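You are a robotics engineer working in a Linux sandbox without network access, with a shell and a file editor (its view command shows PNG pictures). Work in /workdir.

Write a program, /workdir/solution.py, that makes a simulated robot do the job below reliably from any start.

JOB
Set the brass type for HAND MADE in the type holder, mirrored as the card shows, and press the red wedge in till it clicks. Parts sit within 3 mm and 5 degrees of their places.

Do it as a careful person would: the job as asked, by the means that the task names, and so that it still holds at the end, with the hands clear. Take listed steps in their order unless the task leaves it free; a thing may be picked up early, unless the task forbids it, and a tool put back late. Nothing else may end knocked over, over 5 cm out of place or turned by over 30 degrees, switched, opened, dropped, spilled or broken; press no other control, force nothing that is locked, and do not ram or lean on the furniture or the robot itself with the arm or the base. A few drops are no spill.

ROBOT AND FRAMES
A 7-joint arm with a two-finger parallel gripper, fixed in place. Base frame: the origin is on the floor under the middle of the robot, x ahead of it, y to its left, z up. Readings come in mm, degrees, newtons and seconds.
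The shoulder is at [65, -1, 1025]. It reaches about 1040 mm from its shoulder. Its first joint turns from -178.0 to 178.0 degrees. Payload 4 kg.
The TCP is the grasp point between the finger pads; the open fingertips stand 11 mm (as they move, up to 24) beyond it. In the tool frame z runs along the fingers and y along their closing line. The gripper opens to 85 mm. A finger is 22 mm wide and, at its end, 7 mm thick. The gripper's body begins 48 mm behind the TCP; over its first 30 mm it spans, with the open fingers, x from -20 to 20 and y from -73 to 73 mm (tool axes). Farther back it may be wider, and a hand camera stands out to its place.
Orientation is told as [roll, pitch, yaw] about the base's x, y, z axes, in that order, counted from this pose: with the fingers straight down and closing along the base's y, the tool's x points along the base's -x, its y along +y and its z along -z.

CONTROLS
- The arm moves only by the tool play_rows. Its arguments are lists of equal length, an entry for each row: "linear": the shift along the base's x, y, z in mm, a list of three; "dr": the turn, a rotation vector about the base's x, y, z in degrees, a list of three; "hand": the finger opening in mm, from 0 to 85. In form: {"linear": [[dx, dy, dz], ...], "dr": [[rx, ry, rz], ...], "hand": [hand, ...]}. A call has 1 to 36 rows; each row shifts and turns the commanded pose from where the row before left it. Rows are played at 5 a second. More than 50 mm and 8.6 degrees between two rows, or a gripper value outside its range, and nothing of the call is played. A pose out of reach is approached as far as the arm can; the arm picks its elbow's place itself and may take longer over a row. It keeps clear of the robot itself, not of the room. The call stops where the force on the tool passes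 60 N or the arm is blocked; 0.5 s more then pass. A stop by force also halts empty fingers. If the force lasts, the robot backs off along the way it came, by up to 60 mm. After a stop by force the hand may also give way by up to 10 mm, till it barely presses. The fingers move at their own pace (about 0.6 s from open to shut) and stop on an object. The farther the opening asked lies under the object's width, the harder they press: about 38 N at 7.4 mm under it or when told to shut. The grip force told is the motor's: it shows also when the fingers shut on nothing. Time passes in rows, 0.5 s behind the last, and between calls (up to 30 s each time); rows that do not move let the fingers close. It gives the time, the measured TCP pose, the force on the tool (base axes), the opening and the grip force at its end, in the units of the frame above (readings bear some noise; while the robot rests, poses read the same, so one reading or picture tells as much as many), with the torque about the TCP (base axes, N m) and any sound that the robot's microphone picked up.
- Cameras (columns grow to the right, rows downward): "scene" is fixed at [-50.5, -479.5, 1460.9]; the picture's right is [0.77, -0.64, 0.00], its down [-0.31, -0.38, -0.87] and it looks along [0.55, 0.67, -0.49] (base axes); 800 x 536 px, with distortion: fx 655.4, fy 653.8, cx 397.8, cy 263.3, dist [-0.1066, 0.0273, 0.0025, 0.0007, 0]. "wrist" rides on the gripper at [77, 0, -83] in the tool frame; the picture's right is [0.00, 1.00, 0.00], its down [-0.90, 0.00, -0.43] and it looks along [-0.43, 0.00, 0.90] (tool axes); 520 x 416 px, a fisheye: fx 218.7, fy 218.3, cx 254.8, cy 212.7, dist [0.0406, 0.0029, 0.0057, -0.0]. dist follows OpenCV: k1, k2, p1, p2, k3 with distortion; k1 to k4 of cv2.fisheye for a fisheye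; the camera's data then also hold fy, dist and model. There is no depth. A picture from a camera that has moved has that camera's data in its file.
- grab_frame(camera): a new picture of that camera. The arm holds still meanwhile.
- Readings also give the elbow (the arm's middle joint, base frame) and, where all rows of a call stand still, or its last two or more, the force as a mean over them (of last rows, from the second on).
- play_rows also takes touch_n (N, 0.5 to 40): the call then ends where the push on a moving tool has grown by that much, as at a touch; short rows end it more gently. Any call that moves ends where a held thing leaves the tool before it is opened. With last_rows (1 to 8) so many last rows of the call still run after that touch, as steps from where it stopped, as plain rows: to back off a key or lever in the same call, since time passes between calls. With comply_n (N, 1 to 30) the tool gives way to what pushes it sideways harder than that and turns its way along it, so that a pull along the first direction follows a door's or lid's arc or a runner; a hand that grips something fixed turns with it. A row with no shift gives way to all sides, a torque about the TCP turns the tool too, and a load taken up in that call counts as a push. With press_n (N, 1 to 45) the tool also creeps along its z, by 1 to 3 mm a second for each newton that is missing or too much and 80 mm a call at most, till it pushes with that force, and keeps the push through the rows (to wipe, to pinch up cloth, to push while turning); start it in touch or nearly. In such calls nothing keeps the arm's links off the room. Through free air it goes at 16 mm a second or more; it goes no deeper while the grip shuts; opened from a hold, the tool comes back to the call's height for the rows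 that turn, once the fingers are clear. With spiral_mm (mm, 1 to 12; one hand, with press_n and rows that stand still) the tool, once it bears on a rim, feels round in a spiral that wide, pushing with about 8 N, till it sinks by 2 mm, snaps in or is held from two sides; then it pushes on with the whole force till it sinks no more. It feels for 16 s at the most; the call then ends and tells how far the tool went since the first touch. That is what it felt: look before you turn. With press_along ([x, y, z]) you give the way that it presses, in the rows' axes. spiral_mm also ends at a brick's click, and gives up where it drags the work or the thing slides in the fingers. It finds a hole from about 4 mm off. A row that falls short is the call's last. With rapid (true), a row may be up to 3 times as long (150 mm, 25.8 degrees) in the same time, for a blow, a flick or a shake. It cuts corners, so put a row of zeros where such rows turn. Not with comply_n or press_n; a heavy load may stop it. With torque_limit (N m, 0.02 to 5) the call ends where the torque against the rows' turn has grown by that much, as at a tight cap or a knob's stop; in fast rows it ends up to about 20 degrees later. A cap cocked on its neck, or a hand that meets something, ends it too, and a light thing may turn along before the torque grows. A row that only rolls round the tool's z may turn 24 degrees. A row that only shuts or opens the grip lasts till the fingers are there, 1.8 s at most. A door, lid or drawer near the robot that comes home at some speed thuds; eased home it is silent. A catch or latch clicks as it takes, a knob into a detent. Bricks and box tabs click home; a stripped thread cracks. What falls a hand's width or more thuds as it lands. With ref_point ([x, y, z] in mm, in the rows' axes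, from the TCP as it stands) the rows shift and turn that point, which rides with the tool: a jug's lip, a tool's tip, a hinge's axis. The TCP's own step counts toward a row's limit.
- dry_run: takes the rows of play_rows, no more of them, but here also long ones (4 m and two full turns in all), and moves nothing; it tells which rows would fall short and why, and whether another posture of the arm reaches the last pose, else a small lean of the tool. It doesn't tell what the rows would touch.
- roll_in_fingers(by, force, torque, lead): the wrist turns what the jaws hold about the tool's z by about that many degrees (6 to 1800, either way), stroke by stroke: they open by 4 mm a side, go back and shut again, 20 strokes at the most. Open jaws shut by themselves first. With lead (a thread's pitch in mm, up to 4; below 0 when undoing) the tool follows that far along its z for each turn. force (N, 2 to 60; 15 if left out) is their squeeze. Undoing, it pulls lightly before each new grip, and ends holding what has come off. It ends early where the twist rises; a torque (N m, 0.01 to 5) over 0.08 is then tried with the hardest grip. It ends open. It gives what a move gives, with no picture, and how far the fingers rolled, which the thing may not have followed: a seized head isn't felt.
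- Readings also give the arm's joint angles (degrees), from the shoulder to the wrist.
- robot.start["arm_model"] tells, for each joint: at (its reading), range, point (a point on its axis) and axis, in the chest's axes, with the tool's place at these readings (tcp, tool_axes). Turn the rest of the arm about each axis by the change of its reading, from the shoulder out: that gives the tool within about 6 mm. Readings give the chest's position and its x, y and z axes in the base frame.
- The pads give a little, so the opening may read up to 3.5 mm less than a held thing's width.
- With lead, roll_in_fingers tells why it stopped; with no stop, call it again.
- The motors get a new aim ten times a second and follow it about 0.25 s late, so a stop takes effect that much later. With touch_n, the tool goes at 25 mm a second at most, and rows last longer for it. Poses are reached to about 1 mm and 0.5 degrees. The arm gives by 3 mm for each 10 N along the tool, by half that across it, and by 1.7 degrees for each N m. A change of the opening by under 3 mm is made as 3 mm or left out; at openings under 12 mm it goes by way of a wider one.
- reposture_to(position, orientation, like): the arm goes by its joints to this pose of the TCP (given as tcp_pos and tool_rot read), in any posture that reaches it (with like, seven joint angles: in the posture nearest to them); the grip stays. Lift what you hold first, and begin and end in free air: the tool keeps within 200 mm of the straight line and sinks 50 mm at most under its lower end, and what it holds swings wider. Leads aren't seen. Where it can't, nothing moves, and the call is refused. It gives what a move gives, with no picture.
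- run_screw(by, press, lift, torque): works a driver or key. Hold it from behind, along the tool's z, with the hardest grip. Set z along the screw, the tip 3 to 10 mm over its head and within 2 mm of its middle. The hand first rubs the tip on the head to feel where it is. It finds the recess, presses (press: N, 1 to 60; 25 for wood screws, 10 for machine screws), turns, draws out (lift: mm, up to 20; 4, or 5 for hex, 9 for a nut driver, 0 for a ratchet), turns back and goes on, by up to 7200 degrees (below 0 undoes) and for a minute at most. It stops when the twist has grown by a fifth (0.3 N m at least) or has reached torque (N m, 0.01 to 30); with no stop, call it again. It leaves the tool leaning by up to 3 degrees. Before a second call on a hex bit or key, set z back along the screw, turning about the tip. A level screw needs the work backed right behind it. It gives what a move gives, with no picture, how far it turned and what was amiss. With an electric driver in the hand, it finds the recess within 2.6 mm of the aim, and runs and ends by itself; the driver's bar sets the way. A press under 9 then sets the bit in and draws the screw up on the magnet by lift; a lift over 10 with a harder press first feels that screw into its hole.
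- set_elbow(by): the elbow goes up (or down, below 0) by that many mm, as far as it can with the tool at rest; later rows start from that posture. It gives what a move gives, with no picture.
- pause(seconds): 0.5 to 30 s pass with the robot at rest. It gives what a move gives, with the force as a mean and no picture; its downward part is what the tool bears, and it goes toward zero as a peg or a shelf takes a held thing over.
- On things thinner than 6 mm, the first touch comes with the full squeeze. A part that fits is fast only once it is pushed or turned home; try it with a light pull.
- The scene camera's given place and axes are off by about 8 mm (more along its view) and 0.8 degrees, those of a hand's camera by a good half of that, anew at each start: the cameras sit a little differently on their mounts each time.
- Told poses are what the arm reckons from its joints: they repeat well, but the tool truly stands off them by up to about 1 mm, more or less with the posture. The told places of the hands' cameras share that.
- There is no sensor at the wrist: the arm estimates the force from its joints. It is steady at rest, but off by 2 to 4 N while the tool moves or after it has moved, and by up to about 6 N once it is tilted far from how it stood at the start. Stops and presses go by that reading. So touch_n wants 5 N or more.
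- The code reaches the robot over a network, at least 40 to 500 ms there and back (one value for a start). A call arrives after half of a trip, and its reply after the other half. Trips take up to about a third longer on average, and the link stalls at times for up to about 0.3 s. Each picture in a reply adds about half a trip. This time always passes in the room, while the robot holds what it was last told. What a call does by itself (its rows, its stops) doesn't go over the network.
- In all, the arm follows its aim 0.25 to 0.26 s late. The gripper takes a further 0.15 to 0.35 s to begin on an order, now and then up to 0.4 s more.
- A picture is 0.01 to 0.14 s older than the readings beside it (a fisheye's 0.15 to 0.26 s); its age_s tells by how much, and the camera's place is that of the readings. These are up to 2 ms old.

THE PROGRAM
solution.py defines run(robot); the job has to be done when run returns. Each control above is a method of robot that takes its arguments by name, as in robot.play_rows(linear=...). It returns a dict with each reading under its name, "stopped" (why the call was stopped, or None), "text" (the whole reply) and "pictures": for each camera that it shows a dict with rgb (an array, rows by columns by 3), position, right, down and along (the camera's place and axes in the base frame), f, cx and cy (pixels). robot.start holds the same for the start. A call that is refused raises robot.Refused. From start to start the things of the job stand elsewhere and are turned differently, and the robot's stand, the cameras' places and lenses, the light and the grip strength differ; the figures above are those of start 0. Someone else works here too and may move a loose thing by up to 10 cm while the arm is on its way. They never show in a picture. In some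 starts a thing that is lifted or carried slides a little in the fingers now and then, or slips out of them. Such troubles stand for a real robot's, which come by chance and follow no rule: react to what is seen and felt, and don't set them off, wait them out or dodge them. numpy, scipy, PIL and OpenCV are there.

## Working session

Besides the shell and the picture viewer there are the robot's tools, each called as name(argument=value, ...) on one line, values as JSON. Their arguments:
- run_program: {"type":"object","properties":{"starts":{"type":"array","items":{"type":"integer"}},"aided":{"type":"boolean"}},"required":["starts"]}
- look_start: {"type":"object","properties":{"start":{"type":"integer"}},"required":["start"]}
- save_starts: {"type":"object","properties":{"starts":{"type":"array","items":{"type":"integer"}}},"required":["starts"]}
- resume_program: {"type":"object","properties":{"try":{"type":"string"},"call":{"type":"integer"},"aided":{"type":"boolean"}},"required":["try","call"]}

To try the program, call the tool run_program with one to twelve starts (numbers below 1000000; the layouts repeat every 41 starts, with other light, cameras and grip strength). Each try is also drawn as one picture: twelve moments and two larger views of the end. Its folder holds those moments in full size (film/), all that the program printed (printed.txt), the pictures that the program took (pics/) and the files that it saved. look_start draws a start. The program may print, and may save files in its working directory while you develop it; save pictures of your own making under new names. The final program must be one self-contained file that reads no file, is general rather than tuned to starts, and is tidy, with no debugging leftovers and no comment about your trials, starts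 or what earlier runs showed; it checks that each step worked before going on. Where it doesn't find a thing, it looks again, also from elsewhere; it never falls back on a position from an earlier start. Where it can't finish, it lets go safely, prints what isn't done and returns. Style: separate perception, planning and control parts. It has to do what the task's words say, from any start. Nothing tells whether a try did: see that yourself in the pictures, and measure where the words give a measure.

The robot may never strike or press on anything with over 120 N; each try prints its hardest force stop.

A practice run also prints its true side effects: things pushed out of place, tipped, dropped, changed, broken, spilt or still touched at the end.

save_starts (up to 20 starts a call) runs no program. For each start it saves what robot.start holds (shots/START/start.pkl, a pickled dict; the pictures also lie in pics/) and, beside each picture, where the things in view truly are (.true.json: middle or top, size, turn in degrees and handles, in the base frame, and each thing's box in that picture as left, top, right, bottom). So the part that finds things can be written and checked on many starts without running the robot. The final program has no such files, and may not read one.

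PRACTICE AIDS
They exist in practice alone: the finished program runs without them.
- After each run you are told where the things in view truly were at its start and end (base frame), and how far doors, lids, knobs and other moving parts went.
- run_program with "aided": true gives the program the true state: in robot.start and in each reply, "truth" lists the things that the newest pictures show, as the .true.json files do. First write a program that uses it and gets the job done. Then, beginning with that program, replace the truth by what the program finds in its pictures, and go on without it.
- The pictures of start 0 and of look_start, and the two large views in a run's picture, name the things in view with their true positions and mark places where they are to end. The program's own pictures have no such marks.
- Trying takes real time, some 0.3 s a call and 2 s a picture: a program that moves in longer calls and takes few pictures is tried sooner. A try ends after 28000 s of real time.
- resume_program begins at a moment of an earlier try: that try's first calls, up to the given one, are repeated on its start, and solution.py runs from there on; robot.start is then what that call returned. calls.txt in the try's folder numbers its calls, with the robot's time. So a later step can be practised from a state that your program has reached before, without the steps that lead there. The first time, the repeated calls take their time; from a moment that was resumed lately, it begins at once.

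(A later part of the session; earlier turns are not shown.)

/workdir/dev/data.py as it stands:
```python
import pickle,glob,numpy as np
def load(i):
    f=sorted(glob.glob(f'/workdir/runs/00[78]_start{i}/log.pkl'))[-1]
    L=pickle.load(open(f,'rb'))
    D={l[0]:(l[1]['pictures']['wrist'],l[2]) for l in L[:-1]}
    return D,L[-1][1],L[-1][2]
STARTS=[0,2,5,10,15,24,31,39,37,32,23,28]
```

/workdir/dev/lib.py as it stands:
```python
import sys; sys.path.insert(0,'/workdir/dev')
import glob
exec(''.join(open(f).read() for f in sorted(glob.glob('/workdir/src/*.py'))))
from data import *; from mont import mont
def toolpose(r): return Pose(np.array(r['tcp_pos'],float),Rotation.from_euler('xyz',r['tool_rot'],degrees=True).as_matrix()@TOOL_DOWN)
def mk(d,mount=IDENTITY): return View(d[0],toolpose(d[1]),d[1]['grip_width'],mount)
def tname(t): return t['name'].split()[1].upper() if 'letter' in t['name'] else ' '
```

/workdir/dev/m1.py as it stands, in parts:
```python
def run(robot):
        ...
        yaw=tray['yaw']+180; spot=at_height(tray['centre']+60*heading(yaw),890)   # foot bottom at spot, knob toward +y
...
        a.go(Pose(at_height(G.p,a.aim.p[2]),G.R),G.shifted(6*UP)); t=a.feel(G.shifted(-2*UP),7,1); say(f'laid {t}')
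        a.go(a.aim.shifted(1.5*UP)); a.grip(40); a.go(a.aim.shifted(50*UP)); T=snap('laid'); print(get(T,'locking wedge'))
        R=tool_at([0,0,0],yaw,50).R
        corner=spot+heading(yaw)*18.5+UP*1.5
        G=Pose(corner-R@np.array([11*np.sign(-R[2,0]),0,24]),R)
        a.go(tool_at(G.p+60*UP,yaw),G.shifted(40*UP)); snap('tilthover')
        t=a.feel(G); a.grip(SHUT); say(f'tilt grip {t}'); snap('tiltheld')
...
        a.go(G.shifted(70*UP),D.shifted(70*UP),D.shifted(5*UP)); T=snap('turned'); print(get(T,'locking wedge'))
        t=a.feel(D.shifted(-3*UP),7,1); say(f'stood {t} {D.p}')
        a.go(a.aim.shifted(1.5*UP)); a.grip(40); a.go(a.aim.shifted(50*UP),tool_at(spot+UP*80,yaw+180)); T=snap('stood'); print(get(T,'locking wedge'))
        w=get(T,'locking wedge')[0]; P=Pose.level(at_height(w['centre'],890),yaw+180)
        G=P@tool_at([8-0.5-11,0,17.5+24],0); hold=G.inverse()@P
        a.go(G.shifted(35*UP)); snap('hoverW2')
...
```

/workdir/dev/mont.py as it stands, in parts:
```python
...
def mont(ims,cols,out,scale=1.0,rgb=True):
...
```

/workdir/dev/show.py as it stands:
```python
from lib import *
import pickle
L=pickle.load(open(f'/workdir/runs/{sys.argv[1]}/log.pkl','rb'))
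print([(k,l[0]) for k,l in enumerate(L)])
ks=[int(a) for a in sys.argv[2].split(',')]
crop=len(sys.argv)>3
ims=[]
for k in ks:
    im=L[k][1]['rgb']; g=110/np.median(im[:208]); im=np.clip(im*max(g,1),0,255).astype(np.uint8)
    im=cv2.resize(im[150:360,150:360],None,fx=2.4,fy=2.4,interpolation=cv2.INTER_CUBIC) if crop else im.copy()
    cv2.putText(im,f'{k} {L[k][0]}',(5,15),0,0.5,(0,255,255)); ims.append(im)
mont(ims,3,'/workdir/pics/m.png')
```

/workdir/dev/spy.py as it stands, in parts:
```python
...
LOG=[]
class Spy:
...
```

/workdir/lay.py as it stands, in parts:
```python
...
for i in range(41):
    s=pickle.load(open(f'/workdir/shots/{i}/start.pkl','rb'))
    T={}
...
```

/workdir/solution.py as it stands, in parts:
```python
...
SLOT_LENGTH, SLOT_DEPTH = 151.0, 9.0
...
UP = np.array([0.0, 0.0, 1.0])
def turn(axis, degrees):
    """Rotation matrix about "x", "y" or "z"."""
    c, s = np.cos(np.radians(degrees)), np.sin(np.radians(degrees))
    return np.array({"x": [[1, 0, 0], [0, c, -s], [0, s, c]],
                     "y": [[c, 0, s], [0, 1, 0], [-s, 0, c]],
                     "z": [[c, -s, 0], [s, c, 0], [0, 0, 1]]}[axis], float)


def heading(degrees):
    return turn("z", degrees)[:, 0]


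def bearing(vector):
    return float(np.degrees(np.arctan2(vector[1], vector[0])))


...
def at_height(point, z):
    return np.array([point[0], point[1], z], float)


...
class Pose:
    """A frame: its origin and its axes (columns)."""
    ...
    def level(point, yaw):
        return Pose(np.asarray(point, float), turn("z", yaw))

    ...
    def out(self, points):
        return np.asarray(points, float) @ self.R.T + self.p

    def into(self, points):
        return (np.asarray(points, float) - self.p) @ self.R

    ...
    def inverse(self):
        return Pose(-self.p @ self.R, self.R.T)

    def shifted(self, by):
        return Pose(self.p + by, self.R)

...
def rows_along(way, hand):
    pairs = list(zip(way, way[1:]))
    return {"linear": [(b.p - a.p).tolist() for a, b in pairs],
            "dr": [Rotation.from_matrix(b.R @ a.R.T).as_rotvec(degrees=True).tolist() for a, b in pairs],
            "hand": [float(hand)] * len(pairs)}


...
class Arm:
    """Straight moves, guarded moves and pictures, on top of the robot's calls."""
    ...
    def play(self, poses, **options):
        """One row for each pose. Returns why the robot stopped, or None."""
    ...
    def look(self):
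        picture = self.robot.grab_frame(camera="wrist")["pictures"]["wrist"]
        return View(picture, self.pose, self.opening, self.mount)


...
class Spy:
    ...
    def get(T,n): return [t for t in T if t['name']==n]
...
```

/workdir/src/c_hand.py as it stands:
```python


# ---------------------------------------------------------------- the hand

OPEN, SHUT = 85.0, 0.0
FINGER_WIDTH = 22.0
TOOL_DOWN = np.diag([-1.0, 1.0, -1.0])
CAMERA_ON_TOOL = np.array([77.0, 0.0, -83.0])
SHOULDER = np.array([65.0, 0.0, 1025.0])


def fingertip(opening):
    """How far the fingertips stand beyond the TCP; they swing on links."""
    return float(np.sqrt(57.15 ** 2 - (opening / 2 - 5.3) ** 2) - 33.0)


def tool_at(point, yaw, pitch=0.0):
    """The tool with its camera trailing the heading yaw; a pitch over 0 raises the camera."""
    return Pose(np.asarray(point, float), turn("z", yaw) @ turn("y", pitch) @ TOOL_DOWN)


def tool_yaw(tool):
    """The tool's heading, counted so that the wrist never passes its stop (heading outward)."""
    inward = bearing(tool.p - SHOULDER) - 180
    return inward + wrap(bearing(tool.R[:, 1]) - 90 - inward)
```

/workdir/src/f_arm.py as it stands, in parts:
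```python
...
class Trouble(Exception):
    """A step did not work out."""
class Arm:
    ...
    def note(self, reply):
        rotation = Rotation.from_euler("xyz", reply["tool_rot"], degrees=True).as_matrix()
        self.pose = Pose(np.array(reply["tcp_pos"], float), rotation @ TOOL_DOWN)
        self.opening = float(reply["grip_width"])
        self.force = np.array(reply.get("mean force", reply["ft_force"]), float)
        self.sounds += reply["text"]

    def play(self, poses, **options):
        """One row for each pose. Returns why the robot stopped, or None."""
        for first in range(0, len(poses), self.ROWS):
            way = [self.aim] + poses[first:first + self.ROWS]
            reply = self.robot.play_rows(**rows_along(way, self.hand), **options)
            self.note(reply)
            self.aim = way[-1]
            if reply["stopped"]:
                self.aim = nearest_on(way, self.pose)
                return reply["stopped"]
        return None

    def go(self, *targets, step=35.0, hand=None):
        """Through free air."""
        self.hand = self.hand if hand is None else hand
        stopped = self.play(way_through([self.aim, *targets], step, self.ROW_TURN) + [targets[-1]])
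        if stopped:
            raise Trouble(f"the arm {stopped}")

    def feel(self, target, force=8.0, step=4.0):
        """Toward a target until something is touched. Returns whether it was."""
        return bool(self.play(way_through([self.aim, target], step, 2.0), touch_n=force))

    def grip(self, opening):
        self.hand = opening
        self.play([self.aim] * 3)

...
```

```bash
cd /workdir && sed -n 5,36p runs/011_start2/trace.txt | grep -v picture | sed 's/play_rows //; s/tool_rot/rot/; s/moment: [^;]*;//; s/grip_force[^;]*;//;s/mean force[^;]*;//' | cut -c1-520
```

```text
5 go n20 d[-260.4  375.9 -168.5] r[ 0.  0. 33.] h40 {} | clock: 9.9; tcp_pos: [194.0, 600.9, 961.9]; rot: [0.3, 0.0, -46.9]; ft_force: [-0.5, -0.2, 1.5];  grip_width: 40.5;  joint angles: [78.2, 46.1, 1.9, 52.1, -1.2, 81.6, 56.4]
7 feel n9 d[  0.   0. -35.] r[0. 0. 0.] h40 {'touch_n': 8.0} | clock: 12.7; tcp_pos: [194.7, 601.2, 926.1]; rot: [0.2, -0.1, -46.9]; ft_force: [-0.3, 1.5, -0.4];  grip_width: 40.5;  joint angles: [78.0, 47.3, 1.5, 56.3, -1.0, 76.2, 56.3]
8 grip n3 d[0. 0. 0.] r[0. 0. 0.] h0 {} | clock: 14.4; tcp_pos: [194.8, 601.3, 926.5]; rot: [0.3, 0.0, -46.9]; ft_force: [-0.2, 1.6, 0.0];   grip_width: 16.7;  joint angles: [78.0, 47.3, 1.5, 56.3, -1.0, 76.2, 56.3]
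9 go n2 d[ 0.  0. 35.] r[ 0.  0. -0.] h0 {} | clock: 15.4; tcp_pos: [194.3, 600.8, 961.4]; rot: [0.3, 0.0, -46.9]; ft_force: [0.1, -0.4, -0.8];  grip_width: 16.7;  joint angles: [77.9, 46.1, 1.3, 52.2, -0.7, 81.5, 56.2]
11 go n11 d[ 225.  -215.1   23.5] r[0. 0. 3.] h0 {} | clock: 18.8; tcp_pos: [419.3, 385.3, 984.8]; rot: [0.0, -0.1, -44.1]; ft_force: [0.0, 1.3, -0.8];  grip_width: 16.7;  joint angles: [47.6, 32.2, 1.2, 73.7, -0.6, 74.1, 89.4]
13 go n2 d[  0.    0.  -22.5] r[0. 0. 0.] h0 {} | clock: 20.1; tcp_pos: [419.1, 386.0, 962.8]; rot: [0.0, -0.1, -44.1]; ft_force: [0.7, 0.1, -0.1];  grip_width: 16.7;  joint angles: [47.5, 33.2, 0.9, 76.2, -0.4, 70.6, 89.3]
14 feel n18 d[  0.   0. -18.] r[0. 0. 0.] h0 {'touch_n': 7} | clock: 24.1; tcp_pos: [419.1, 386.0, 952.4]; rot: [0.0, -0.1, -44.1]; ft_force: [0.2, -0.7, -0.4];  grip_width: 16.7;  joint angles: [48.3, 33.7, 2.2, 77.3, -1.2, 69.0, 89.9]; stopped in row 16: the force on the tool changed by as much as was asked; the commanded pose now lies on the row's line, as far along as the tool got
15 go n2 d[0. 0. 2.] r[0. 0. 0.] h0 {} | clock: 25.1; tcp_pos: [419.1, 386.1, 954.6]; rot: [0.0, -0.1, -44.1]; ft_force: [0.7, 1.4, -0.1];  grip_width: 16.7;  joint angles: [48.3, 33.6, 2.2, 77.1, -1.2, 69.3, 89.9]
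16 feel n8 d[ 3.6 -3.5  0. ] r[0. 0. 0.] h0 {'touch_n': 6} | clock: 27.4; tcp_pos: [422.4, 383.2, 954.7]; rot: [0.0, -0.1, -44.0]; ft_force: [-1.7, 1.1, -0.2];  grip_width: 16.7;  joint angles: [47.8, 33.6, 2.2, 77.1, -1.2, 69.3, 90.4]
17 grip n3 d[0. 0. 0.] r[0. 0. 0.] h30 {} | clock: 29.1; tcp_pos: [422.5, 383.2, 954.7]; rot: [0.0, 0.0, -44.0]; ft_force: [-1.3, 0.5, 0.5];   grip_width: 29.9;  joint angles: [47.7, 33.6, 2.1, 77.0, -1.2, 69.4, 90.5]
18 go n2 d[ 0.  0. 35.] r[0. 0. 0.] h30 {} | clock: 30.2; tcp_pos: [422.5, 383.2, 990.0]; rot: [0.0, 0.0, -44.0]; ft_force: [-0.7, 0.2, 0.4];  grip_width: 29.9;  joint angles: [47.5, 32.1, 1.8, 73.0, -0.9, 74.9, 90.2]
20 go n16 d[-335.5  259.1  -27.9] r[ 0.  0. -2.] h40 {} | clock: 34.4; tcp_pos: [87.0, 641.3, 961.3]; rot: [0.0, -0.1, -45.9]; ft_force: [0.0, 0.9, -0.6];  grip_width: 40.1;  joint angles: [87.2, 51.3, -1.0, 41.7, 0.9, 87.0, 46.3]
22 feel n9 d[  0.   0. -35.] r[0. 0. 0.] h40 {'touch_n': 8.0} | clock: 37.1; tcp_pos: [87.3, 641.5, 926.6]; rot: [0.0, -0.1, -45.9]; ft_force: [0.5, 0.0, -0.7];  grip_width: 40.1;  joint angles: [87.7, 52.0, 0.8, 46.7, -0.6, 81.4, 46.9]
23 grip n3 d[0. 0. 0.] r[0. 0. 0.] h0 {} | clock: 38.8; tcp_pos: [87.3, 641.5, 926.5]; rot: [0.0, -0.1, -45.9]; ft_force: [0.7, -0.1, -0.4];   grip_width: 16.7;  joint angles: [87.7, 52.0, 0.8, 46.8, -0.6, 81.3, 47.0]
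24 go n2 d[ 0.  0. 35.] r[ 0.  0. -0.] h0 {} | clock: 39.9; tcp_pos: [86.9, 641.7, 962.5]; rot: [0.0, 0.0, -45.9]; ft_force: [1.2, -0.6, 2.0];  grip_width: 16.7;  joint angles: [87.7, 51.3, 0.6, 41.6, -0.4, 87.1, 46.8]
26 go n25 d[ 321.1 -245.2   23.5] r[   0.    0. -178.] h0 {} | clock: 45.9; tcp_pos: [409.6, 395.2, 985.1]; rot: [0.2, 0.0, 136.2]; ft_force: [0.7, 1.1, -0.5];  grip_width: 16.7;  joint angles: [71.1, 36.1, 41.7, 74.4, -23.6, 78.2, -74.0]
28 go n2 d[  0.    0.  -22.5] r[0. 0. 0.] h0 {} | clock: 47.2; tcp_pos: [409.5, 395.4, 962.2]; rot: [0.1, -0.1, 135.8]; ft_force: [-0.9, 0.6, 0.0];  grip_width: 16.7;  joint angles: [71.1, 37.1, 41.1, 77.1, -24.3, 74.7, -73.7]
29 feel n18 d[  0.   0. -18.] r[0. 0. 0.] h0 {'touch_n': 7} | clock: 51.5; tcp_pos: [409.0, 395.5, 947.5]; rot: [-0.1, -0.1, 135.8]; ft_force: [0.4, -1.3, 4.4];  grip_width: 16.7;  joint angles: [71.8, 38.1, 42.0, 78.9, -25.7, 72.6, -72.5]
30 go n2 d[0. 0. 2.] r[0. 0. 0.] h0 {} | clock: 52.6; tcp_pos: [409.1, 395.6, 947.5]; rot: [0.0, -0.1, 135.8]; ft_force: [1.0, -0.6, 1.9];  grip_width: 16.7;  joint angles: [71.7, 38.2, 42.0, 78.7, -25.7, 72.8, -72.5]
31 feel n8 d[ 3.6 -3.5  0. ] r[0. 0. 0.] h0 {'touch_n': 6} | clock: 54.9; tcp_pos: [412.1, 393.1, 947.5]; rot: [0.0, -0.1, 135.9]; ft_force: [-1.3, 0.4, 1.9];  grip_width: 16.7;  joint angles: [71.3, 38.2, 41.9, 78.7, -25.7, 72.8, -72.0]
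32 grip n3 d[0. 0. 0.] r[0. 0. 0.] h30 {} | clock: 56.5; tcp_pos: [411.9, 392.2, 946.4]; rot: [0.0, -0.1, 135.9]; ft_force: [1.2, 0.9, -1.4];   grip_width: 29.9;  joint angles: [71.3, 38.1, 41.9, 79.0, -25.7, 72.5, -71.9]
33 go n2 d[ 0.  0. 35.] r[0. 0. 0.] h30 {} | clock: 57.6; tcp_pos: [412.7, 392.0, 981.9]; rot: [0.0, -0.1, 135.9]; ft_force: [1.1, -0.8, 0.6];  grip_width: 29.9;  joint angles: [71.1, 36.3, 42.3, 75.1, -24.2, 77.6, -73.3]
35 go n25 d[-209.5  285.5  -20. ] r[  0.   0. 170.] h40 {} | clock: 63.5; tcp_pos: [210.8, 665.6, 993.8]; rot: [0.3, 0.3, -60.7]; ft_force: [0.5, 0.7, 0.5];  grip_width: 40.1;  joint angles: [77.4, 66.6, 11.1, 2.2, -10.8, 110.8, 42.4]; out of reach, approached as far as the arm can: row 23 (row 23: joint 4 at its end (1 is at the shoulder); short by 14.0 mm and 6.0 degrees)
```

```bash
cd /workdir && cat > dev/m2.py <<'E'
def run(robot):
    robot=Spy(robot); a=Arm(robot); a.hand=0
    H=Pose.level(at_height(np.array([415,390,0])-55*heading(-44),921),-44)
    def say(t): print(t,H.into(a.pose.p).round(1),'aim',H.into(a.aim.p).round(1),'F',(a.force@H.R).round(1),'M',(np.array(robot.last['moment'])@H.R).round(2))
    a.play([a.aim.shifted(-4*UP)]*3); say('d')
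    for k in range(12):
        a.play([a.aim.shifted(-1.5*UP)]*3); say('d')
    a.play([a.aim.shifted(8*UP)]*3); say('u')
    for k in range(10):
        a.play([a.aim.shifted(1.5*H.R[:,0])]*3); say('x')
    a.look(); print([t['centre'] for t in robot.now if 'holder' in t['name']])
E
cat src/*.py dev/spy.py dev/m2.py > solution.py
python - <<'E'
import json,glob,numpy as np
for i in range(41):
    T={}
    for f in glob.glob(f'/workdir/shots/{i}/pics/*.true.json'):
        J=json.load(open(f))
        for t in (J if isinstance(J,list) else J.get('things',J)): T[t['name']+str(t.get('centre'))]=t
    r=lambda t:np.hypot(t['centre'][0]-65,t['centre'][1])
    B=[r(t) for t in T.values() if 'block' in t['name']]; h=[t for t in T.values() if t['name']=='type holder']; w=[r(t) for t in T.values() if 'wedge' in t['name']]
    hr=[]
    if h:
        u=np.array([np.cos(np.radians(h[0]['yaw'])),np.sin(np.radians(h[0]['yaw']))]); c=np.array(h[0]['centre'][:2])-55*u-[65,0]
        hr=[int(np.linalg.norm(c+s*u)) for s in (70,-70)]
    print(i,len(B),[int(min(B)),int(max(B))] if B else '',hr,[int(x) for x in w],end=' | ')
E
```

```text
0 12 [411, 602] [361, 347] [422] | 1 12 [412, 593] [487, 455] [434] | 2 12 [535, 724] [523, 543] [447] | 3 12 [427, 599] [482, 475] [420] | 4 12 [529, 655] [522, 526] [426] | 5 12 [538, 723] [452, 526] [464] | 6 12 [478, 627] [532, 501] [481] | 7 11 [526, 702] [497, 528] [409] | 8 12 [500, 686] [437, 443] [389] | 9 12 [481, 643] [599, 571] [451] | 10 11 [472, 661] [405, 456] [655] | 11 12 [485, 660] [532, 573] [702] | 12 11 [469, 661] [460, 463] [374] | 13 10 [490, 632] [535, 528] [428] | 14 9 [527, 681] [495, 497] [435] | 15 12 [481, 608] [472, 523] [383] | 16 12 [486, 662] [447, 458] [339] | 17 12 [419, 566] [468, 475] [346] | 18 12 [443, 617] [456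, 407] [409] | 19 11 [465, 635] [518, 511] [414] | 20 10 [408, 597] [443, 436] [312] | 21 12 [506, 664] [477, 505] [403] | 22 11 [569, 725] [570, 550] [443] | 23 9 [552, 684] [596, 585] [526] | 24 12 [458, 654] [328, 332] [428] | 25 12 [538, 697] [509, 567] [535] | 26 9 [436, 594] [443, 438] [339] | 27 12 [516, 662] [593, 559] [474] | 28 10 [466, 593] [501, 484] [345] | 29 12 [462, 654] [451, 463] [339] | 30 11 [551, 743] [553, 527] [452] | 31 11 [541, 716] [506, 500] [444] | 32 10 [567, 746] [543, 556] [464] | 33 12 [446, 598] [522, 524] [421] | 34 12 [503, 694] [609, 575] [465] | 35 12 [469, 659] [526, 523] [431] | 36 10 [323, 492] [422, 487] [316] | 37 12 [447, 609] [471, 451] [381] | 38 11 [425, 570] [389, 357] [282] | 39 12 [522, 702] [548, 486] [407] | 40 12 [387, 584] [446, 437] [373] | 
```

resume_program(try="011_start2", call=13, aided=true)

```text
start 2: the program ran to its end; ended at 51 s after 25 calls; force stops 0; side effects: type is still touched; picture: runs/012_start2/film.png
truly, at the start (base frame, mm): type holder middle [415.0, 390.0, 903.0], turned -44.0 degrees; letter h type block middle [197.0, 598.0, 902.0], turned -47.0 degrees; letter a type block middle [85.0, 644.0, 902.0], turned 134.0 degrees; letter n type block middle [205.0, 675.0, 902.0], turned -54.0 degrees; letter d type block middle [189.0, 521.0, 902.0], turned -48.0 degrees; blank type block middle [127.0, 680.0, 900.0], turned -45.0 degrees; letter m type block middle [275.0, 593.0, 902.0], turned -53.0 degrees; letter a type block middle [162.0, 639.0, 902.0], turned -46.0 degrees; letter d type block middle [170.0, 717.0, 902.0], turned 127.0 degrees; letter e type block middle [154.0, 562.0, 902.0], turned 38.0 degrees; locking wedge middle [374.0,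 323.0, 893.0], turned -16.0 degrees; letter l type block middle [232.0, 557.0, 902.0], turned 132.0 degrees; setting card middle [493.0, 465.0, 945.0], turned -45.0 degrees; letter t type block middle [119.0, 603.0, 902.0], turned -53.0 degrees; letter k type block middle [240.0, 634.0, 902.0], turned -46.0 degrees; type tray middle [180.0, 619.0, 889.0], turned -50.0 degrees
truly, at the end (base frame, mm): type holder middle [415.0, 390.0, 903.0], turned -44.0 degrees; letter h type block middle [425.0, 380.0, 923.0], turned -44.0 degrees; letter a type block middle [85.0, 644.0, 902.0], turned 134.0 degrees; letter n type block middle [205.0, 675.0, 902.0], turned -54.0 degrees; letter d type block middle [189.0, 521.0, 902.0], turned -48.0 degrees; blank type block middle [127.0, 680.0, 900.0], turned -45.0 degrees; letter m type block middle [275.0, 593.0, 902.0], turned -53.0 degrees; letter a type block middle [162.0, 639.0, 902.0], turned -46.0 degrees; letter d type block middle [170.0, 717.0, 902.0], turned 127.0 degrees; letter e type block middle [154.0, 562.0, 902.0], turned 38.0 degrees; locking wedge middle [374.0, 323.0, 893.0], turned -16.0 degrees; setting card middle [493.0, 465.0, 945.0], turned -45.0 degrees; letter l type block middle [232.0, 557.0, 902.0], turned 132.0 degrees; luggage tag blank middle [463.0, 647.0, 887.0], turned 47.0 degrees; burnisher switch middle [673.0, 567.0, 956.0], turned to -0.0 degrees (shut 0.0, open 50.0); letter k type block middle [240.0, 634.0, 902.0], turned -46.0 degrees
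truly, parts that move: burnisher switch turns from 0 (shut) to 50 (open) degrees: -0 at the start, -0 to -0 on the way, -0 at the end
d [60.6  0.1 37.1] aim [60.5  0.  37.6] F [0.2 1.5 0.6] M [-0.05  0.26 -0.13]
d [60.9  0.  36. ] aim [60.5  0.  36.1] F [-0.7  0.8  0.4] M [ 0.04  0.06 -0.12]
d [60.6  0.1 34.5] aim [60.5  0.  34.6] F [-0.5 -0.4 -0.5] M [ 0.2   0.04 -0.22]
d [60.5  0.3 33.3] aim [60.5  0.  33.1] F [ 1.   1.6 -0.8] M [-0.02  0.31 -0.25]
d [60.7  0.4 31.6] aim [60.5  0.  31.6] F [-0.1  0.9 -0.2] M [ 0.    0.11 -0.24]
d [60.7  0.4 31.6] aim [60.5  0.  30.1] F [-0.1  0.5  2.3] M [ 0.02  0.08 -0.24]
d [60.6  0.4 31.6] aim [60.5  0.  28.6] F [-0.1 -0.   5.9] M [-0.04  0.06 -0.24]
d [60.6  0.4 31.6] aim [60.5  0.  27.1] F [-0.1 -0.5  7.6] M [-0.08  0.04 -0.24]
d [60.6  0.4 31.6] aim [60.5  0.  25.6] F [-0.1 -1.3 10.8] M [-0.14  0.   -0.23]
d [60.6  0.4 31.6] aim [60.5  0.  24.1] F [-0.1 -1.9 12.4] M [-0.13 -0.02 -0.23]
d [60.6  0.4 31.6] aim [60.5  0.  22.6] F [-0.1 -3.1 15.4] M [-0.14  0.   -0.23]
d [60.5  0.3 31.5] aim [60.5  0.  21.1] F [-0.1 -3.7 16.9] M [-0.14  0.   -0.23]
d [60.6  0.3 31.5] aim [60.5  0.  19.6] F [-0.1 -4.8 19.9] M [-0.16  0.   -0.21]
u [60.6  0.4 31.5] aim [60.5  0.  27.6] F [-0.2 -0.8  7.4] M [-0.01  0.05 -0.23]
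x [60.8  0.3 31.6] aim [62.   0.  27.6] F [-1.7 -0.6  7.4] M [ 0.    0.08 -0.21]
x [61.5  0.2 31.4] aim [63.5  0.  27.6] F [-2.6  0.2  7.6] M [-0.08  0.12 -0.17]
x [62.9  0.3 31.6] aim [65.   0.  27.6] F [-3.5 -1.3  6.1] M [-0.08 -0.02 -0.17]
x [64.6  0.3 31.5] aim [66.5  0.  27.6] F [-1.4 -2.1  6.9] M [ 0.03  0.25 -0.15]
x [65.2  0.2 31.5] aim [68.   0.  27.6] F [-2.5 -3.5  7.9] M [ 0.2   0.25 -0.23]
x [65.1  0.2 31.3] aim [69.5  0.  27.6] F [-4.5 -3.1  8.1] M [ 0.21  0.3  -0.26]
x [65.1  0.2 31.4] aim [71.   0.  27.6] F [-5.4 -3.9  8. ] M [ 0.18  0.34 -0.28]
x [65.2  0.2 31.4] aim [72.5  0.  27.6] F [-7.  -3.6  8.2] M [ 0.18  0.37 -0.31]
x [65.3  0.2 31.4] aim [74.   0.  27.6] F [-8.6 -3.2  8. ] M [ 0.18  0.43 -0.32]
x [65.5  0.2 31.5] aim [75.5  0.  27.6] F [-11.   -3.6   7.9] M [ 0.19  0.51 -0.32]
[[415.0, 390.0, 903.0]]
```

```bash
cd /workdir/dev && python - <<'E'
from lib import *
import pickle
ims=[]
for run,tags in (('011_start2',('heldH','overH')),('010_start0',('heldH','overH','heldA','overA','heldW','tiltheld'))):
    L=pickle.load(open(f'/workdir/runs/{run}/log.pkl','rb'))
    for t in tags:
        l=[l for l in L if l[0].split()[-1]==t][0]
        im=l[1]['rgb']; im=np.clip(im*max(1,110/np.median(im[:208])),0,255).astype(np.uint8)
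        im=cv2.resize(im[205:305,215:305],None,fx=4,fy=4,interpolation=cv2.INTER_CUBIC); cv2.putText(im,run[-6:]+t,(5,15),0,0.5,(0,255,255)); ims.append(im)
        T=toolpose(l[2]); near=min([x for x in l[3] if 'centre' in x],key=lambda x:np.linalg.norm(x['centre']-T.p)); print(t,near['name'],T.into(near['centre']).round(1),near['yaw'],near['tilt'],l[2]['grip_width'],l[2]['grip_force'])
mont(ims,4,'/workdir/pics/m.png')
for i in (0,2,7,30):
    S=pickle.load(open(f'/workdir/shots/{i}/start.pkl','rb')); print(S['chest position'],S['chest axes'][0])
m=S['arm_model']; print(m if not isinstance(m,dict) else {k:v for k,v in m.items()})
E
```

```text
heldH letter h type block [-3.9 -0.1 27.4] -47.0 1 16.7 38.7
overH letter h type block [-3.5  0.2 29.8] -44.0 0 16.7 38.8
heldH letter h type block [-3.8 -0.6 25.1] -87.0 0 16.9 37.4
overH letter h type block [-3.9  0.2 26.9] -79.0 0 16.9 37.6
heldA letter a type block [ 3.2 -0.2 25.1] 94.0 0 16.9 37.4
overA letter a type block [ 2.9  0.2 27.8] -79.0 0 16.9 37.6
heldW locking wedge [-9.4 -0.2 20.1] -40.0 94 16.9 38.2
tiltheld locking wedge [-7.   0.1 25.6] 82.0 92 17.2 37.7
[0.2, 0.0, 1024.9] [1.0, -0.0002, 0.0]
[0.0, -0.0, 1024.9] [1.0, 0.0004, 0.0]
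[-0.1, 0.1, 1024.7] [1.0, 0.0004, 0.0]
[-0.0, -0.0, 1024.7] [1.0, 0.0004, 0.0]
{'at': [82.04, 12.58, -31.47, 81.85, 6.54, 87.42, 66.79], 'range': [[-175.0, 175.0], [-126.0, 126.0], [-175.0, 175.0], [2.0, 145.0], [-175.0, 175.0], [-117.0, 117.0], [-175.0, 175.0]], 'point': [[60.0, 0.0, -128.4], [65.3, -0.7, 0.0], [78.0, 43.7, 205.3], [78.5, 86.6, 411.4], [-9.3, 275.6, 402.6], [-51.2, 372.8, 397.8], [-51.3, 372.6, 230.4]], 'axis': [[0.0, 0.0, 1.0], [-0.9904, 0.1385, 0.0], [-0.0302, -0.2157, -0.976], [-0.9152, -0.3865, 0.1137], [0.3934, -0.9182, 0.0455], [-0.9192, -0.3939, -0.0002], [-0.0003, 0.0003, 1.0]], 'slides': [False, False, False, False, False, False, False], 'tcp': [-51.2, 372.6, 88.3], 'tool_axes': [[-1.0, 0.0004, -0.0003], [0.0004, 1.0, -0.0003], [0.0003, -0.0003, -1.0]]}
```

View /workdir/pics/m.png

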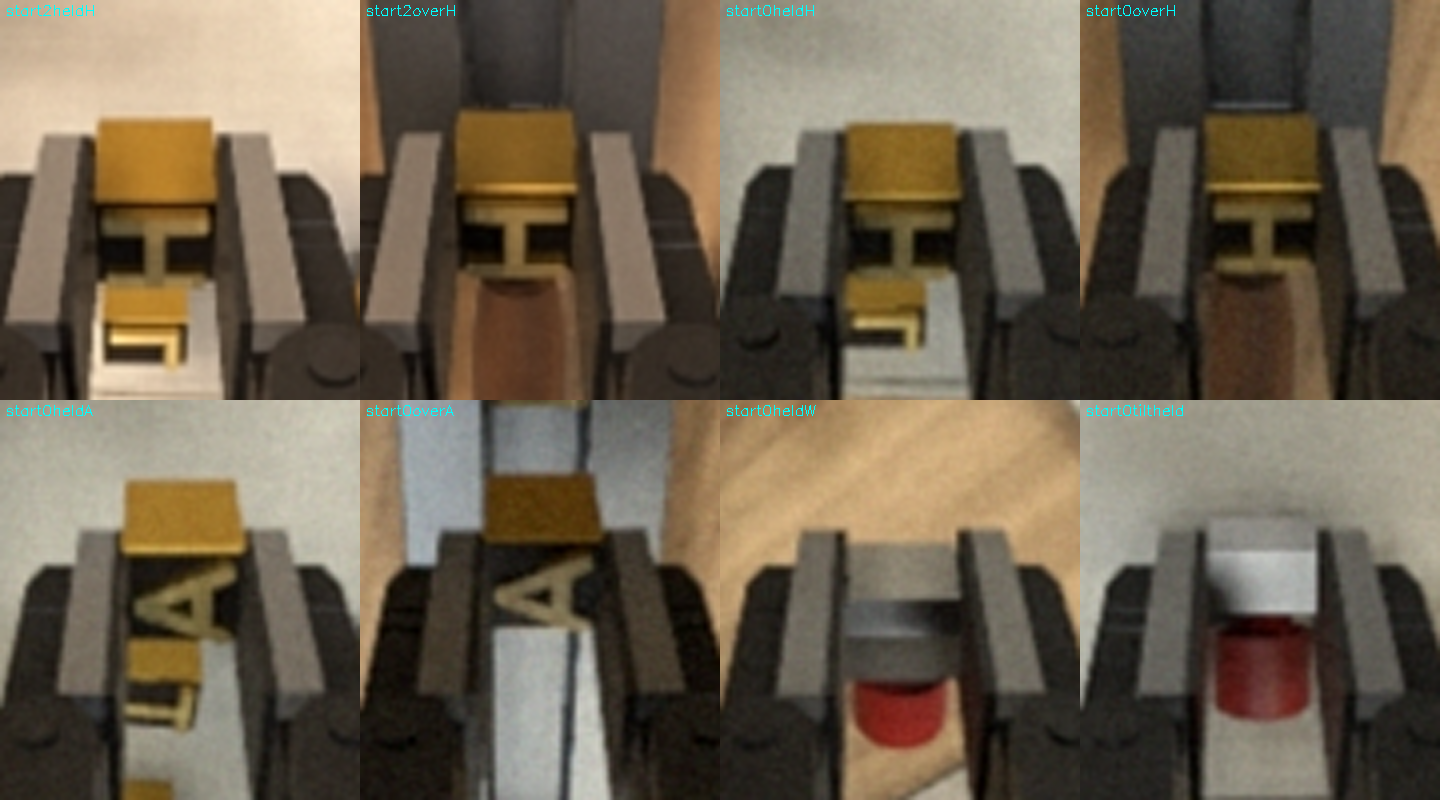

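```bash
cd /workdir && python - <<'E'
s=open('src/f_arm.py').read()
s=s.replace('''            if reply["stopped"]:
''','''            if "out of reach" in reply["text"]:
                self.aim = self.pose
                raise Trouble("a pose was out of reach")
            if reply["stopped"]:
''')
s=s.replace('''            raise Trouble(f"the arm {stopped}")
''','''            raise Trouble(f"the arm {stopped}")
        self.aim = self.aim.shifted((self.pose.p - self.aim.p) / 2)
''')
open('src/f_arm.py','w').write(s)
s=open('src/c_hand.py').read().replace("[65.0, 0.0, 1025.0]","[60.0, 0.0, 1025.0]")
open('src/c_hand.py','w').write(s)
E
cat > dev/m3.py <<'E'
def run(robot):
    robot=Spy(robot); a=Arm(robot); a.hand=40
    def snap(tag): robot.tag=tag; a.look(); return robot.now
    def say(t): print(t,a.pose.p.round(1),'aim',a.aim.p.round(1),'F',a.force.round(1),'w',a.opening,robot.last['joint angles'],robot.last['text'].split('chest axes')[1].split('\n')[1:])
    def get(T,n): return [t for t in T if t['name']==n]
    H=Pose.level(at_height(np.array([422,-24,0])-55*heading(-79),921),-79)
    try:
        a.go(tool_at([430,200,1000],-90)); T=snap('all')
        w=get(T,'locking wedge')[0]; u=heading(w['yaw']); c=np.array(w['centre'])
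        G=tool_at(at_height(c-u*6,885+24+2.5),w['yaw'])
        a.go(Pose(at_height(G.p,977),G.R),G.shifted(35*UP),hand=36); snap('hoverW')
        t=a.feel(G); a.grip(SHUT)
        a.go(G.shifted(60*UP))
        spot=np.array([437,400,890.]); yaw=bearing(spot-SHOULDER)+110
        G=tool_at(spot+heading(yaw)*9.5+UP*26.5,yaw)
        a.go(Pose(at_height(G.p,a.aim.p[2]),G.R),G.shifted(8*UP)); t=a.feel(G.shifted(-2*UP),7,1); say(f'laid {t}')
        a.go(a.aim.shifted(1.5*UP)); a.grip(36); a.go(a.aim.shifted(55*UP)); T=snap('laid'); print(get(T,'locking wedge'))
        R=tool_at([0,0,0],yaw,50).R
        corner=spot+heading(yaw)*16.5+UP*1.5
        G=Pose(corner-R@np.array([-11,0,24]),R)
        r=robot.r.dry_run(**rows_along([a.aim,G.shifted(40*UP),G,G.shifted(np.array([500,0,0]))],40)); print({k:v for k,v in r.items() if k!='truth'})
        a.go(G.shifted(40*UP)); snap('tilthover')
        t=a.feel(G); a.grip(SHUT); say(f'tilt grip {t}'); snap('tiltheld')
        W=Pose(spot+8*UP,turn('z',yaw)@turn('y',92)); hold=G.inverse()@W
        D=Pose.level(spot,yaw+180)@hold.inverse()
        a.go(G.shifted(30*UP),D.shifted(30*UP),D.shifted(8*UP)); T=snap('turned'); print(get(T,'locking wedge'))
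        t=a.feel(D.shifted(-4*UP),7,1); say(f'stood {t} {D.p}')
        a.grip(36); a.go(a.aim.shifted(50*UP),tool_at(spot+UP*80,yaw+180)); T=snap('stood'); print(get(T,'locking wedge'))
        w=get(T,'locking wedge')[0]; P=Pose.level(at_height(w['centre'],890),yaw+180)
        G=P@tool_at([8-1-11,0,7+24],0); hold=G.inverse()@P
        a.go(G.shifted(40*UP)); snap('hoverW2')
        t=a.feel(G); a.grip(SHUT); say(f'W grip {t}')
        D=H@Pose.level([-SLOT_LENGTH/2+8.5+0.5,0,-6],0)@hold.inverse()
        a.go(Pose(at_height(G.p,977),G.R),Pose(at_height(D.p,977),D.R)); snap('overW')
        a.go(D.shifted(10*UP))
        for k in range(7):
            a.play([a.aim.shifted(-2*UP)]*3); say('down')
        a.play([a.aim.shifted(3*UP)]*3)
        a.grip(30); a.go(a.aim.shifted(45*UP)); T=snap('setW'); print(get(T,'locking wedge'))
        a.go(tool_at(H.out([-SLOT_LENGTH/2+9,0,24+31]),H.yaw),hand=SHUT)
        for k in range(16):
            a.play([a.aim.shifted(-3*UP)]*3); say('press')
            if a.force[2]>45: break
        a.go(Pose(at_height(a.aim.p,1000),a.aim.R)); a.grip(85); T=snap('end'); print([(t['name'][7],H.into(t['centre']).round(1).tolist(),t['tilt']) for t in T if 'block' in t['name'] or 'wedge' in t['name']])
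    finally:
        pickle.dump(LOG,open('log.pkl','wb'))
E
cat src/*.py dev/spy.py dev/m3.py > solution.py; sed -n 134,143p runs/010_start0/calls.txt
```

```text
134 228.7 s play_rows
135 230.0 s play_rows
136 232.3 s play_rows
137 234.1 s play_rows
138 235.1 s play_rows
139 235.3 s grab_frame
140 241.1 s play_rows
141 241.3 s grab_frame
142 243.8 s play_rows
143 244.0 s grab_frame
```

resume_program(try="010_start0", call=139, aided=true)

```text
start 0: the program ran to its end; ended at 327 s after 57 calls; force stops 0; side effects: none; picture: runs/013_start0/film.png
truly, at the start (base frame, mm): type holder middle [422.0, -24.0, 903.0], turned -79.0 degrees; letter h type block middle [437.0, 316.0, 902.0], turned -87.0 degrees; letter a type block middle [380.0, 424.0, 902.0], turned 94.0 degrees; letter n type block middle [493.0, 371.0, 902.0], turned -94.0 degrees; letter d type block middle [382.0, 262.0, 902.0], turned -88.0 degrees; blank type block middle [436.0, 424.0, 900.0], turned -85.0 degrees; letter m type block middle [494.0, 263.0, 902.0], turned -93.0 degrees; letter a type block middle [437.0, 370.0, 902.0], turned -86.0 degrees; letter d type block middle [492.0, 425.0, 902.0], turned 87.0 degrees; letter e type block middle [381.0, 316.0, 902.0], turned -2.0 degrees; locking wedge middle [447.0, 180.0, 893.0], turned -42.0 degrees; letter t type block middle [381.0, 370.0, 902.0], turned -93.0 degrees; type tray middle [437.0, 343.0, 889.0], turned -90.0 degrees; letter l type block middle [438.0, 262.0, 902.0], turned 92.0 degrees; letter k type block middle [493.0, 317.0, 902.0], turned -86.0 degrees
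truly, at the end (base frame, mm): type holder middle [422.0, -24.0, 903.0], turned -79.0 degrees; letter h type block middle [425.0, -39.0, 923.0], turned -79.0 degrees; letter a type block middle [422.0, -23.0, 923.0], turned -79.0 degrees; letter n type block middle [418.0, -8.0, 923.0], turned -79.0 degrees; letter d type block middle [416.0, 7.0, 923.0], turned -79.0 degrees; blank type block middle [413.0, 19.0, 921.0], turned -79.0 degrees; letter m type block middle [411.0, 34.0, 923.0], turned -79.0 degrees; letter a type block middle [408.0, 51.0, 923.0], turned -79.0 degrees; letter d type block middle [405.0, 66.0, 923.0], turned -79.0 degrees; letter e type block middle [402.0, 79.0, 923.0], turned -79.0 degrees; locking wedge middle [399.0, 95.0, 927.0], turned 101.0 degrees; letter l type block middle [438.0, 262.0, 902.0], turned 92.0 degrees; setting card middle [586.0, -10.0, 945.0], turned -89.0 degrees; letter k type block middle [493.0, 317.0, 902.0], turned -86.0 degrees; type tray middle [437.0, 343.0, 889.0], turned -90.0 degrees; letter t type block middle [381.0, 370.0, 902.0], turned -93.0 degrees
truly, parts that move: burnisher switch turns from 0 (shut) to 50 (open) degrees: -0 at the start, -0 to -0 on the way, -0 at the end; gauge foot slides from 0 (shut) to 16 (open) mm: -0 at the start, -0 to -0 on the way, -0 at the end
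 1.3, 57.7, 83.6] []
down [397.9 100.8 959.2] aim [397.7  99.7 954.6] F [-5.1  2.  16.3] w 16.9 [12.0, 12.0, -5.4, 110.4, 1.4, 57.4, 83.5] []
down [397.9 101.3 958. ] aim [397.7  99.7 952.6] F [-6.2  2.6 18.4] w 16.9 [12.0, 12.1, -5.4, 110.5, 1.4, 57.2, 83.4] []
down [398.  101.7 955.8] aim [397.7  99.7 950.6] F [-6.   2.7 19.1] w 16.9 [12.1, 12.3, -5.4, 110.7, 1.5, 56.8, 83.2] []
down [397.6  99.4 945.7] aim [397.7  99.7 948.6] F [-2.3  1.9  5.3] w 16.9 [11.7, 13.1, -5.3, 111.9, 1.3, 55.0, 83.7] []
down [397.8  99.6 945.2] aim [397.7  99.7 946.6] F [-2.6  1.1  4.5] w 16.9 [11.7, 13.1, -5.3, 111.9, 1.4, 54.9, 83.7] []
down [397.8  99.6 945.2] aim [397.7  99.7 944.6] F [-3.7  0.8  8.5] w 16.9 [11.8, 13.2, -5.3, 111.9, 1.4, 54.9, 83.6] []
[{'name': 'locking wedge', 'centre': [399.0, 95.0, 928.0], 'size': [16.0, 17.0, 31.0], 'yaw': 101.0, 'tilt': 0, 'foot_top_z': [912.0, 943.0]}]
press [398.9  95.8 971.1] aim [398.9  95.5 972. ] F [-0.8  0.8  0.1] w 0.0 [10.9, 11.1, -5.5, 108.9, 1.1, 60.0, 84.6] []
press [399.1  95.6 968.3] aim [398.9  95.5 969. ] F [-0.1  0.   0.8] w 0.0 [10.9, 11.3, -5.5, 109.3, 1.2, 59.4, 84.6] []
press [399.4  95.8 967. ] aim [398.9  95.5 966. ] F [-0.8  0.4  5.1] w 0.0 [10.9, 11.4, -5.5, 109.5, 1.2, 59.1, 84.5] []
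press [399.6  95.6 966.8] aim [398.9  95.5 963. ] F [-1.5  0.9 11.4] w 0.0 [10.8, 11.4, -5.5, 109.6, 1.1, 58.8, 84.7] []
press [399.8  95.6 966.7] aim [398.9  95.5 960. ] F [-2.9  0.8 17.2] w 0.0 [10.8, 11.4, -5.5, 109.6, 1.1, 58.8, 84.7] []
press [399.5  95.9 965.9] aim [398.9  95.5 957. ] F [-3.6  0.2 21. ] w 0.0 [10.9, 11.4, -5.5, 109.7, 1.2, 58.5, 84.4] ['heard: snap']
press [399.5  95.9 965.8] aim [398.9  95.5 954. ] F [-5.1  0.  26. ] w 0.0 [10.9, 11.4, -5.6, 109.8, 1.2, 58.4, 84.5] []
press [399.5  95.9 965.8] aim [398.9  95.5 951. ] F [-6.7 -0.5 32.5] w 0.0 [10.9, 11.4, -5.6, 109.8, 1.3, 58.3, 84.4] []
press [399.4  95.9 965.8] aim [398.9  95.5 948. ] F [-8.3 -1.  38.9] w 0.0 [10.9, 11.3, -5.6, 109.9, 1.3, 58.2, 84.4] []
press [399.4  96.  965.8] aim [398.9  95.5 945. ] F [-9.8 -1.5 45.3] w 0.0 [10.9, 11.3, -5.6, 110.0, 1.3, 58.1, 84.4] []
[('h', [70.3, 0.1, 2.0], 0), ('a', [54.0, 0.2, 2.0], 0), ('n', [38.5, -0.9, 2.0], 0), ('d', [23.4, 0.0, 2.0], 0), ('y', [11.1, -0.6, 0.0], 0), ('m', [-4.0, 0.3, 2.0], 0), ('a', [-21.3, 0.6, 2.0], 0), ('d', [-36.6, 0.5, 2.0], 0), ('e', [-49.9, 0.0, 2.0], 0), (' ', [-66.2, 0.1, 6.0], 0), ('l', [-222.7, 70.3, -19.0], 0), ('k', [-266.2, 134.8, -19.0], 0), ('t', [-339.6, 34.9, -19.0], 0)]
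```

```bash
cd /workdir && head -14 runs/013_start0/printed.txt | cut -c1-700; grep -n heard runs/013_start0/trace.txt | cut -c1-30,250-; cd dev; python show.py 013_start0 1,2,3,5,6,7,8,9,10
```

```text
laid True [427.7 404.2 919.5] aim [428.1 403.8 919.5] F [-1.4  0.4  0.9] w 16.9 [69.0, 41.8, 39.9, 77.1, -26.9, 70.5, -50.4] ["stopped in row 9: the force on the tool changed by as much as was asked; the commanded pose now lies on the row's line, as far along as the tool got"]
[{'name': 'locking wedge', 'centre': [423.0, 407.0, 898.0], 'size': [16.0, 17.0, 31.0], 'yaw': 157.0, 'tilt': 92, 'foot_top_z': [889.0, 906.0]}]
{'stopped': None, 'text': 'would fall short: row 3 (row 3: joint 4 at its end (1 is at the shoulder); short by 102.0 mm and 0.0 degrees; no clear posture reaches the last pose from here)', 'would fall short': 'row 3 (row 3: joint 4 at its end (1 is at the shoulder); short by 102.0 mm and 0.0 degrees; no clear posture reaches the last pose from here)', 'pictures': {}}
tilt grip False [411.2 411.3 914.4] aim [411.5 411.  915.4] F [-2.8  1.4  0.4] w 16.9 [108.3, 58.3, 62.8, 90.3, 1.0, 50.2, -87.5] []
[{'name': 'locking wedge', 'centre': [434.0, 401.0, 914.0], 'size': [16.0, 17.0, 31.0], 'yaw': 157.0, 'tilt': 1, 'foot_top_z': [898.0, 929.0]}]
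stood True [420.18057219 407.24514946 917.19183452] [418.9 408.5 917.2] aim [420.  407.4 917.3] F [-1.1  1.3  1.8] w 16.9 [70.1, 40.6, -1.5, 88.5, 48.9, 65.2, 58.3] ["stopped in row 12: the force on the tool changed by as much as was asked; the commanded pose now lies on the row's line, as far along as the tool got"]
[{'name': 'locking wedge', 'centre': [434.0, 401.0, 905.0], 'size': [16.0, 17.0, 31.0], 'yaw': 157.0, 'tilt': 0, 'foot_top_z': [890.0, 921.0]}]
W grip False [429.7 403.2 920.4] aim [430.3 402.6 921. ] F [-0.6  0.7  0.4] w 16.9 [36.8, 39.6, -19.2, 75.3, 13.1, 67.0, 100.0] []
down [397.9 100.6 960.7] aim [397.7  99.7 956.6] F [-5.2  1.4 14.7] w 16.9 [11.9, 11.9, -5.4, 110.3, 1.3, 57.7, 83.6] []
down [397.9 100.8 959.2] aim [397.7  99.7 954.6] F [-5.1  2.  16.3] w 16.9 [12.0, 12.0, -5.4, 110.4, 1.4, 57.4, 83.5] []
down [397.9 101.3 958. ] aim [397.7  99.7 952.6] F [-6.2  2.6 18.4] w 16.9 [12.0, 12.1, -5.4, 110.5, 1.4, 57.2, 83.4] []
down [398.  101.7 955.8] aim [397.7  99.7 950.6] F [-6.   2.7 19.1] w 16.9 [12.1, 12.3, -5.4, 110.7, 1.5, 56.8, 83.2] []
down [397.6  99.4 945.7] aim [397.7  99.7 948.6] F [-2.3  1.9  5.3] w 16.9 [11.7, 13.1, -5.3, 111.9, 1.3, 55.0, 83.7] []
down [397.8  99.6 945.2] aim [397.7  99.7 946.6] F [-2.6  1.1  4.5] w 16.9 [11.7, 13.1, -5.3, 111.9, 1.4, 54.9, 83.7] []
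49:49 play_rows  n3 d[ 0.  0. e: 27.6; joint angles: [10.9, 11.4, -5.5, 109.7, 1.2, 58.5, 84.4]; heard: snap
[(0, 'c2 all'), (1, 'c4 hoverW'), (2, 'c13 laid'), (3, 'c15 tilthover'), (4, 'c18 tiltheld'), (5, 'c20 turned'), (6, 'c24 stood'), (7, 'c26 hoverW2'), (8, 'c30 overW'), (9, 'c42 setW'), (10, 'c56 end')]
```

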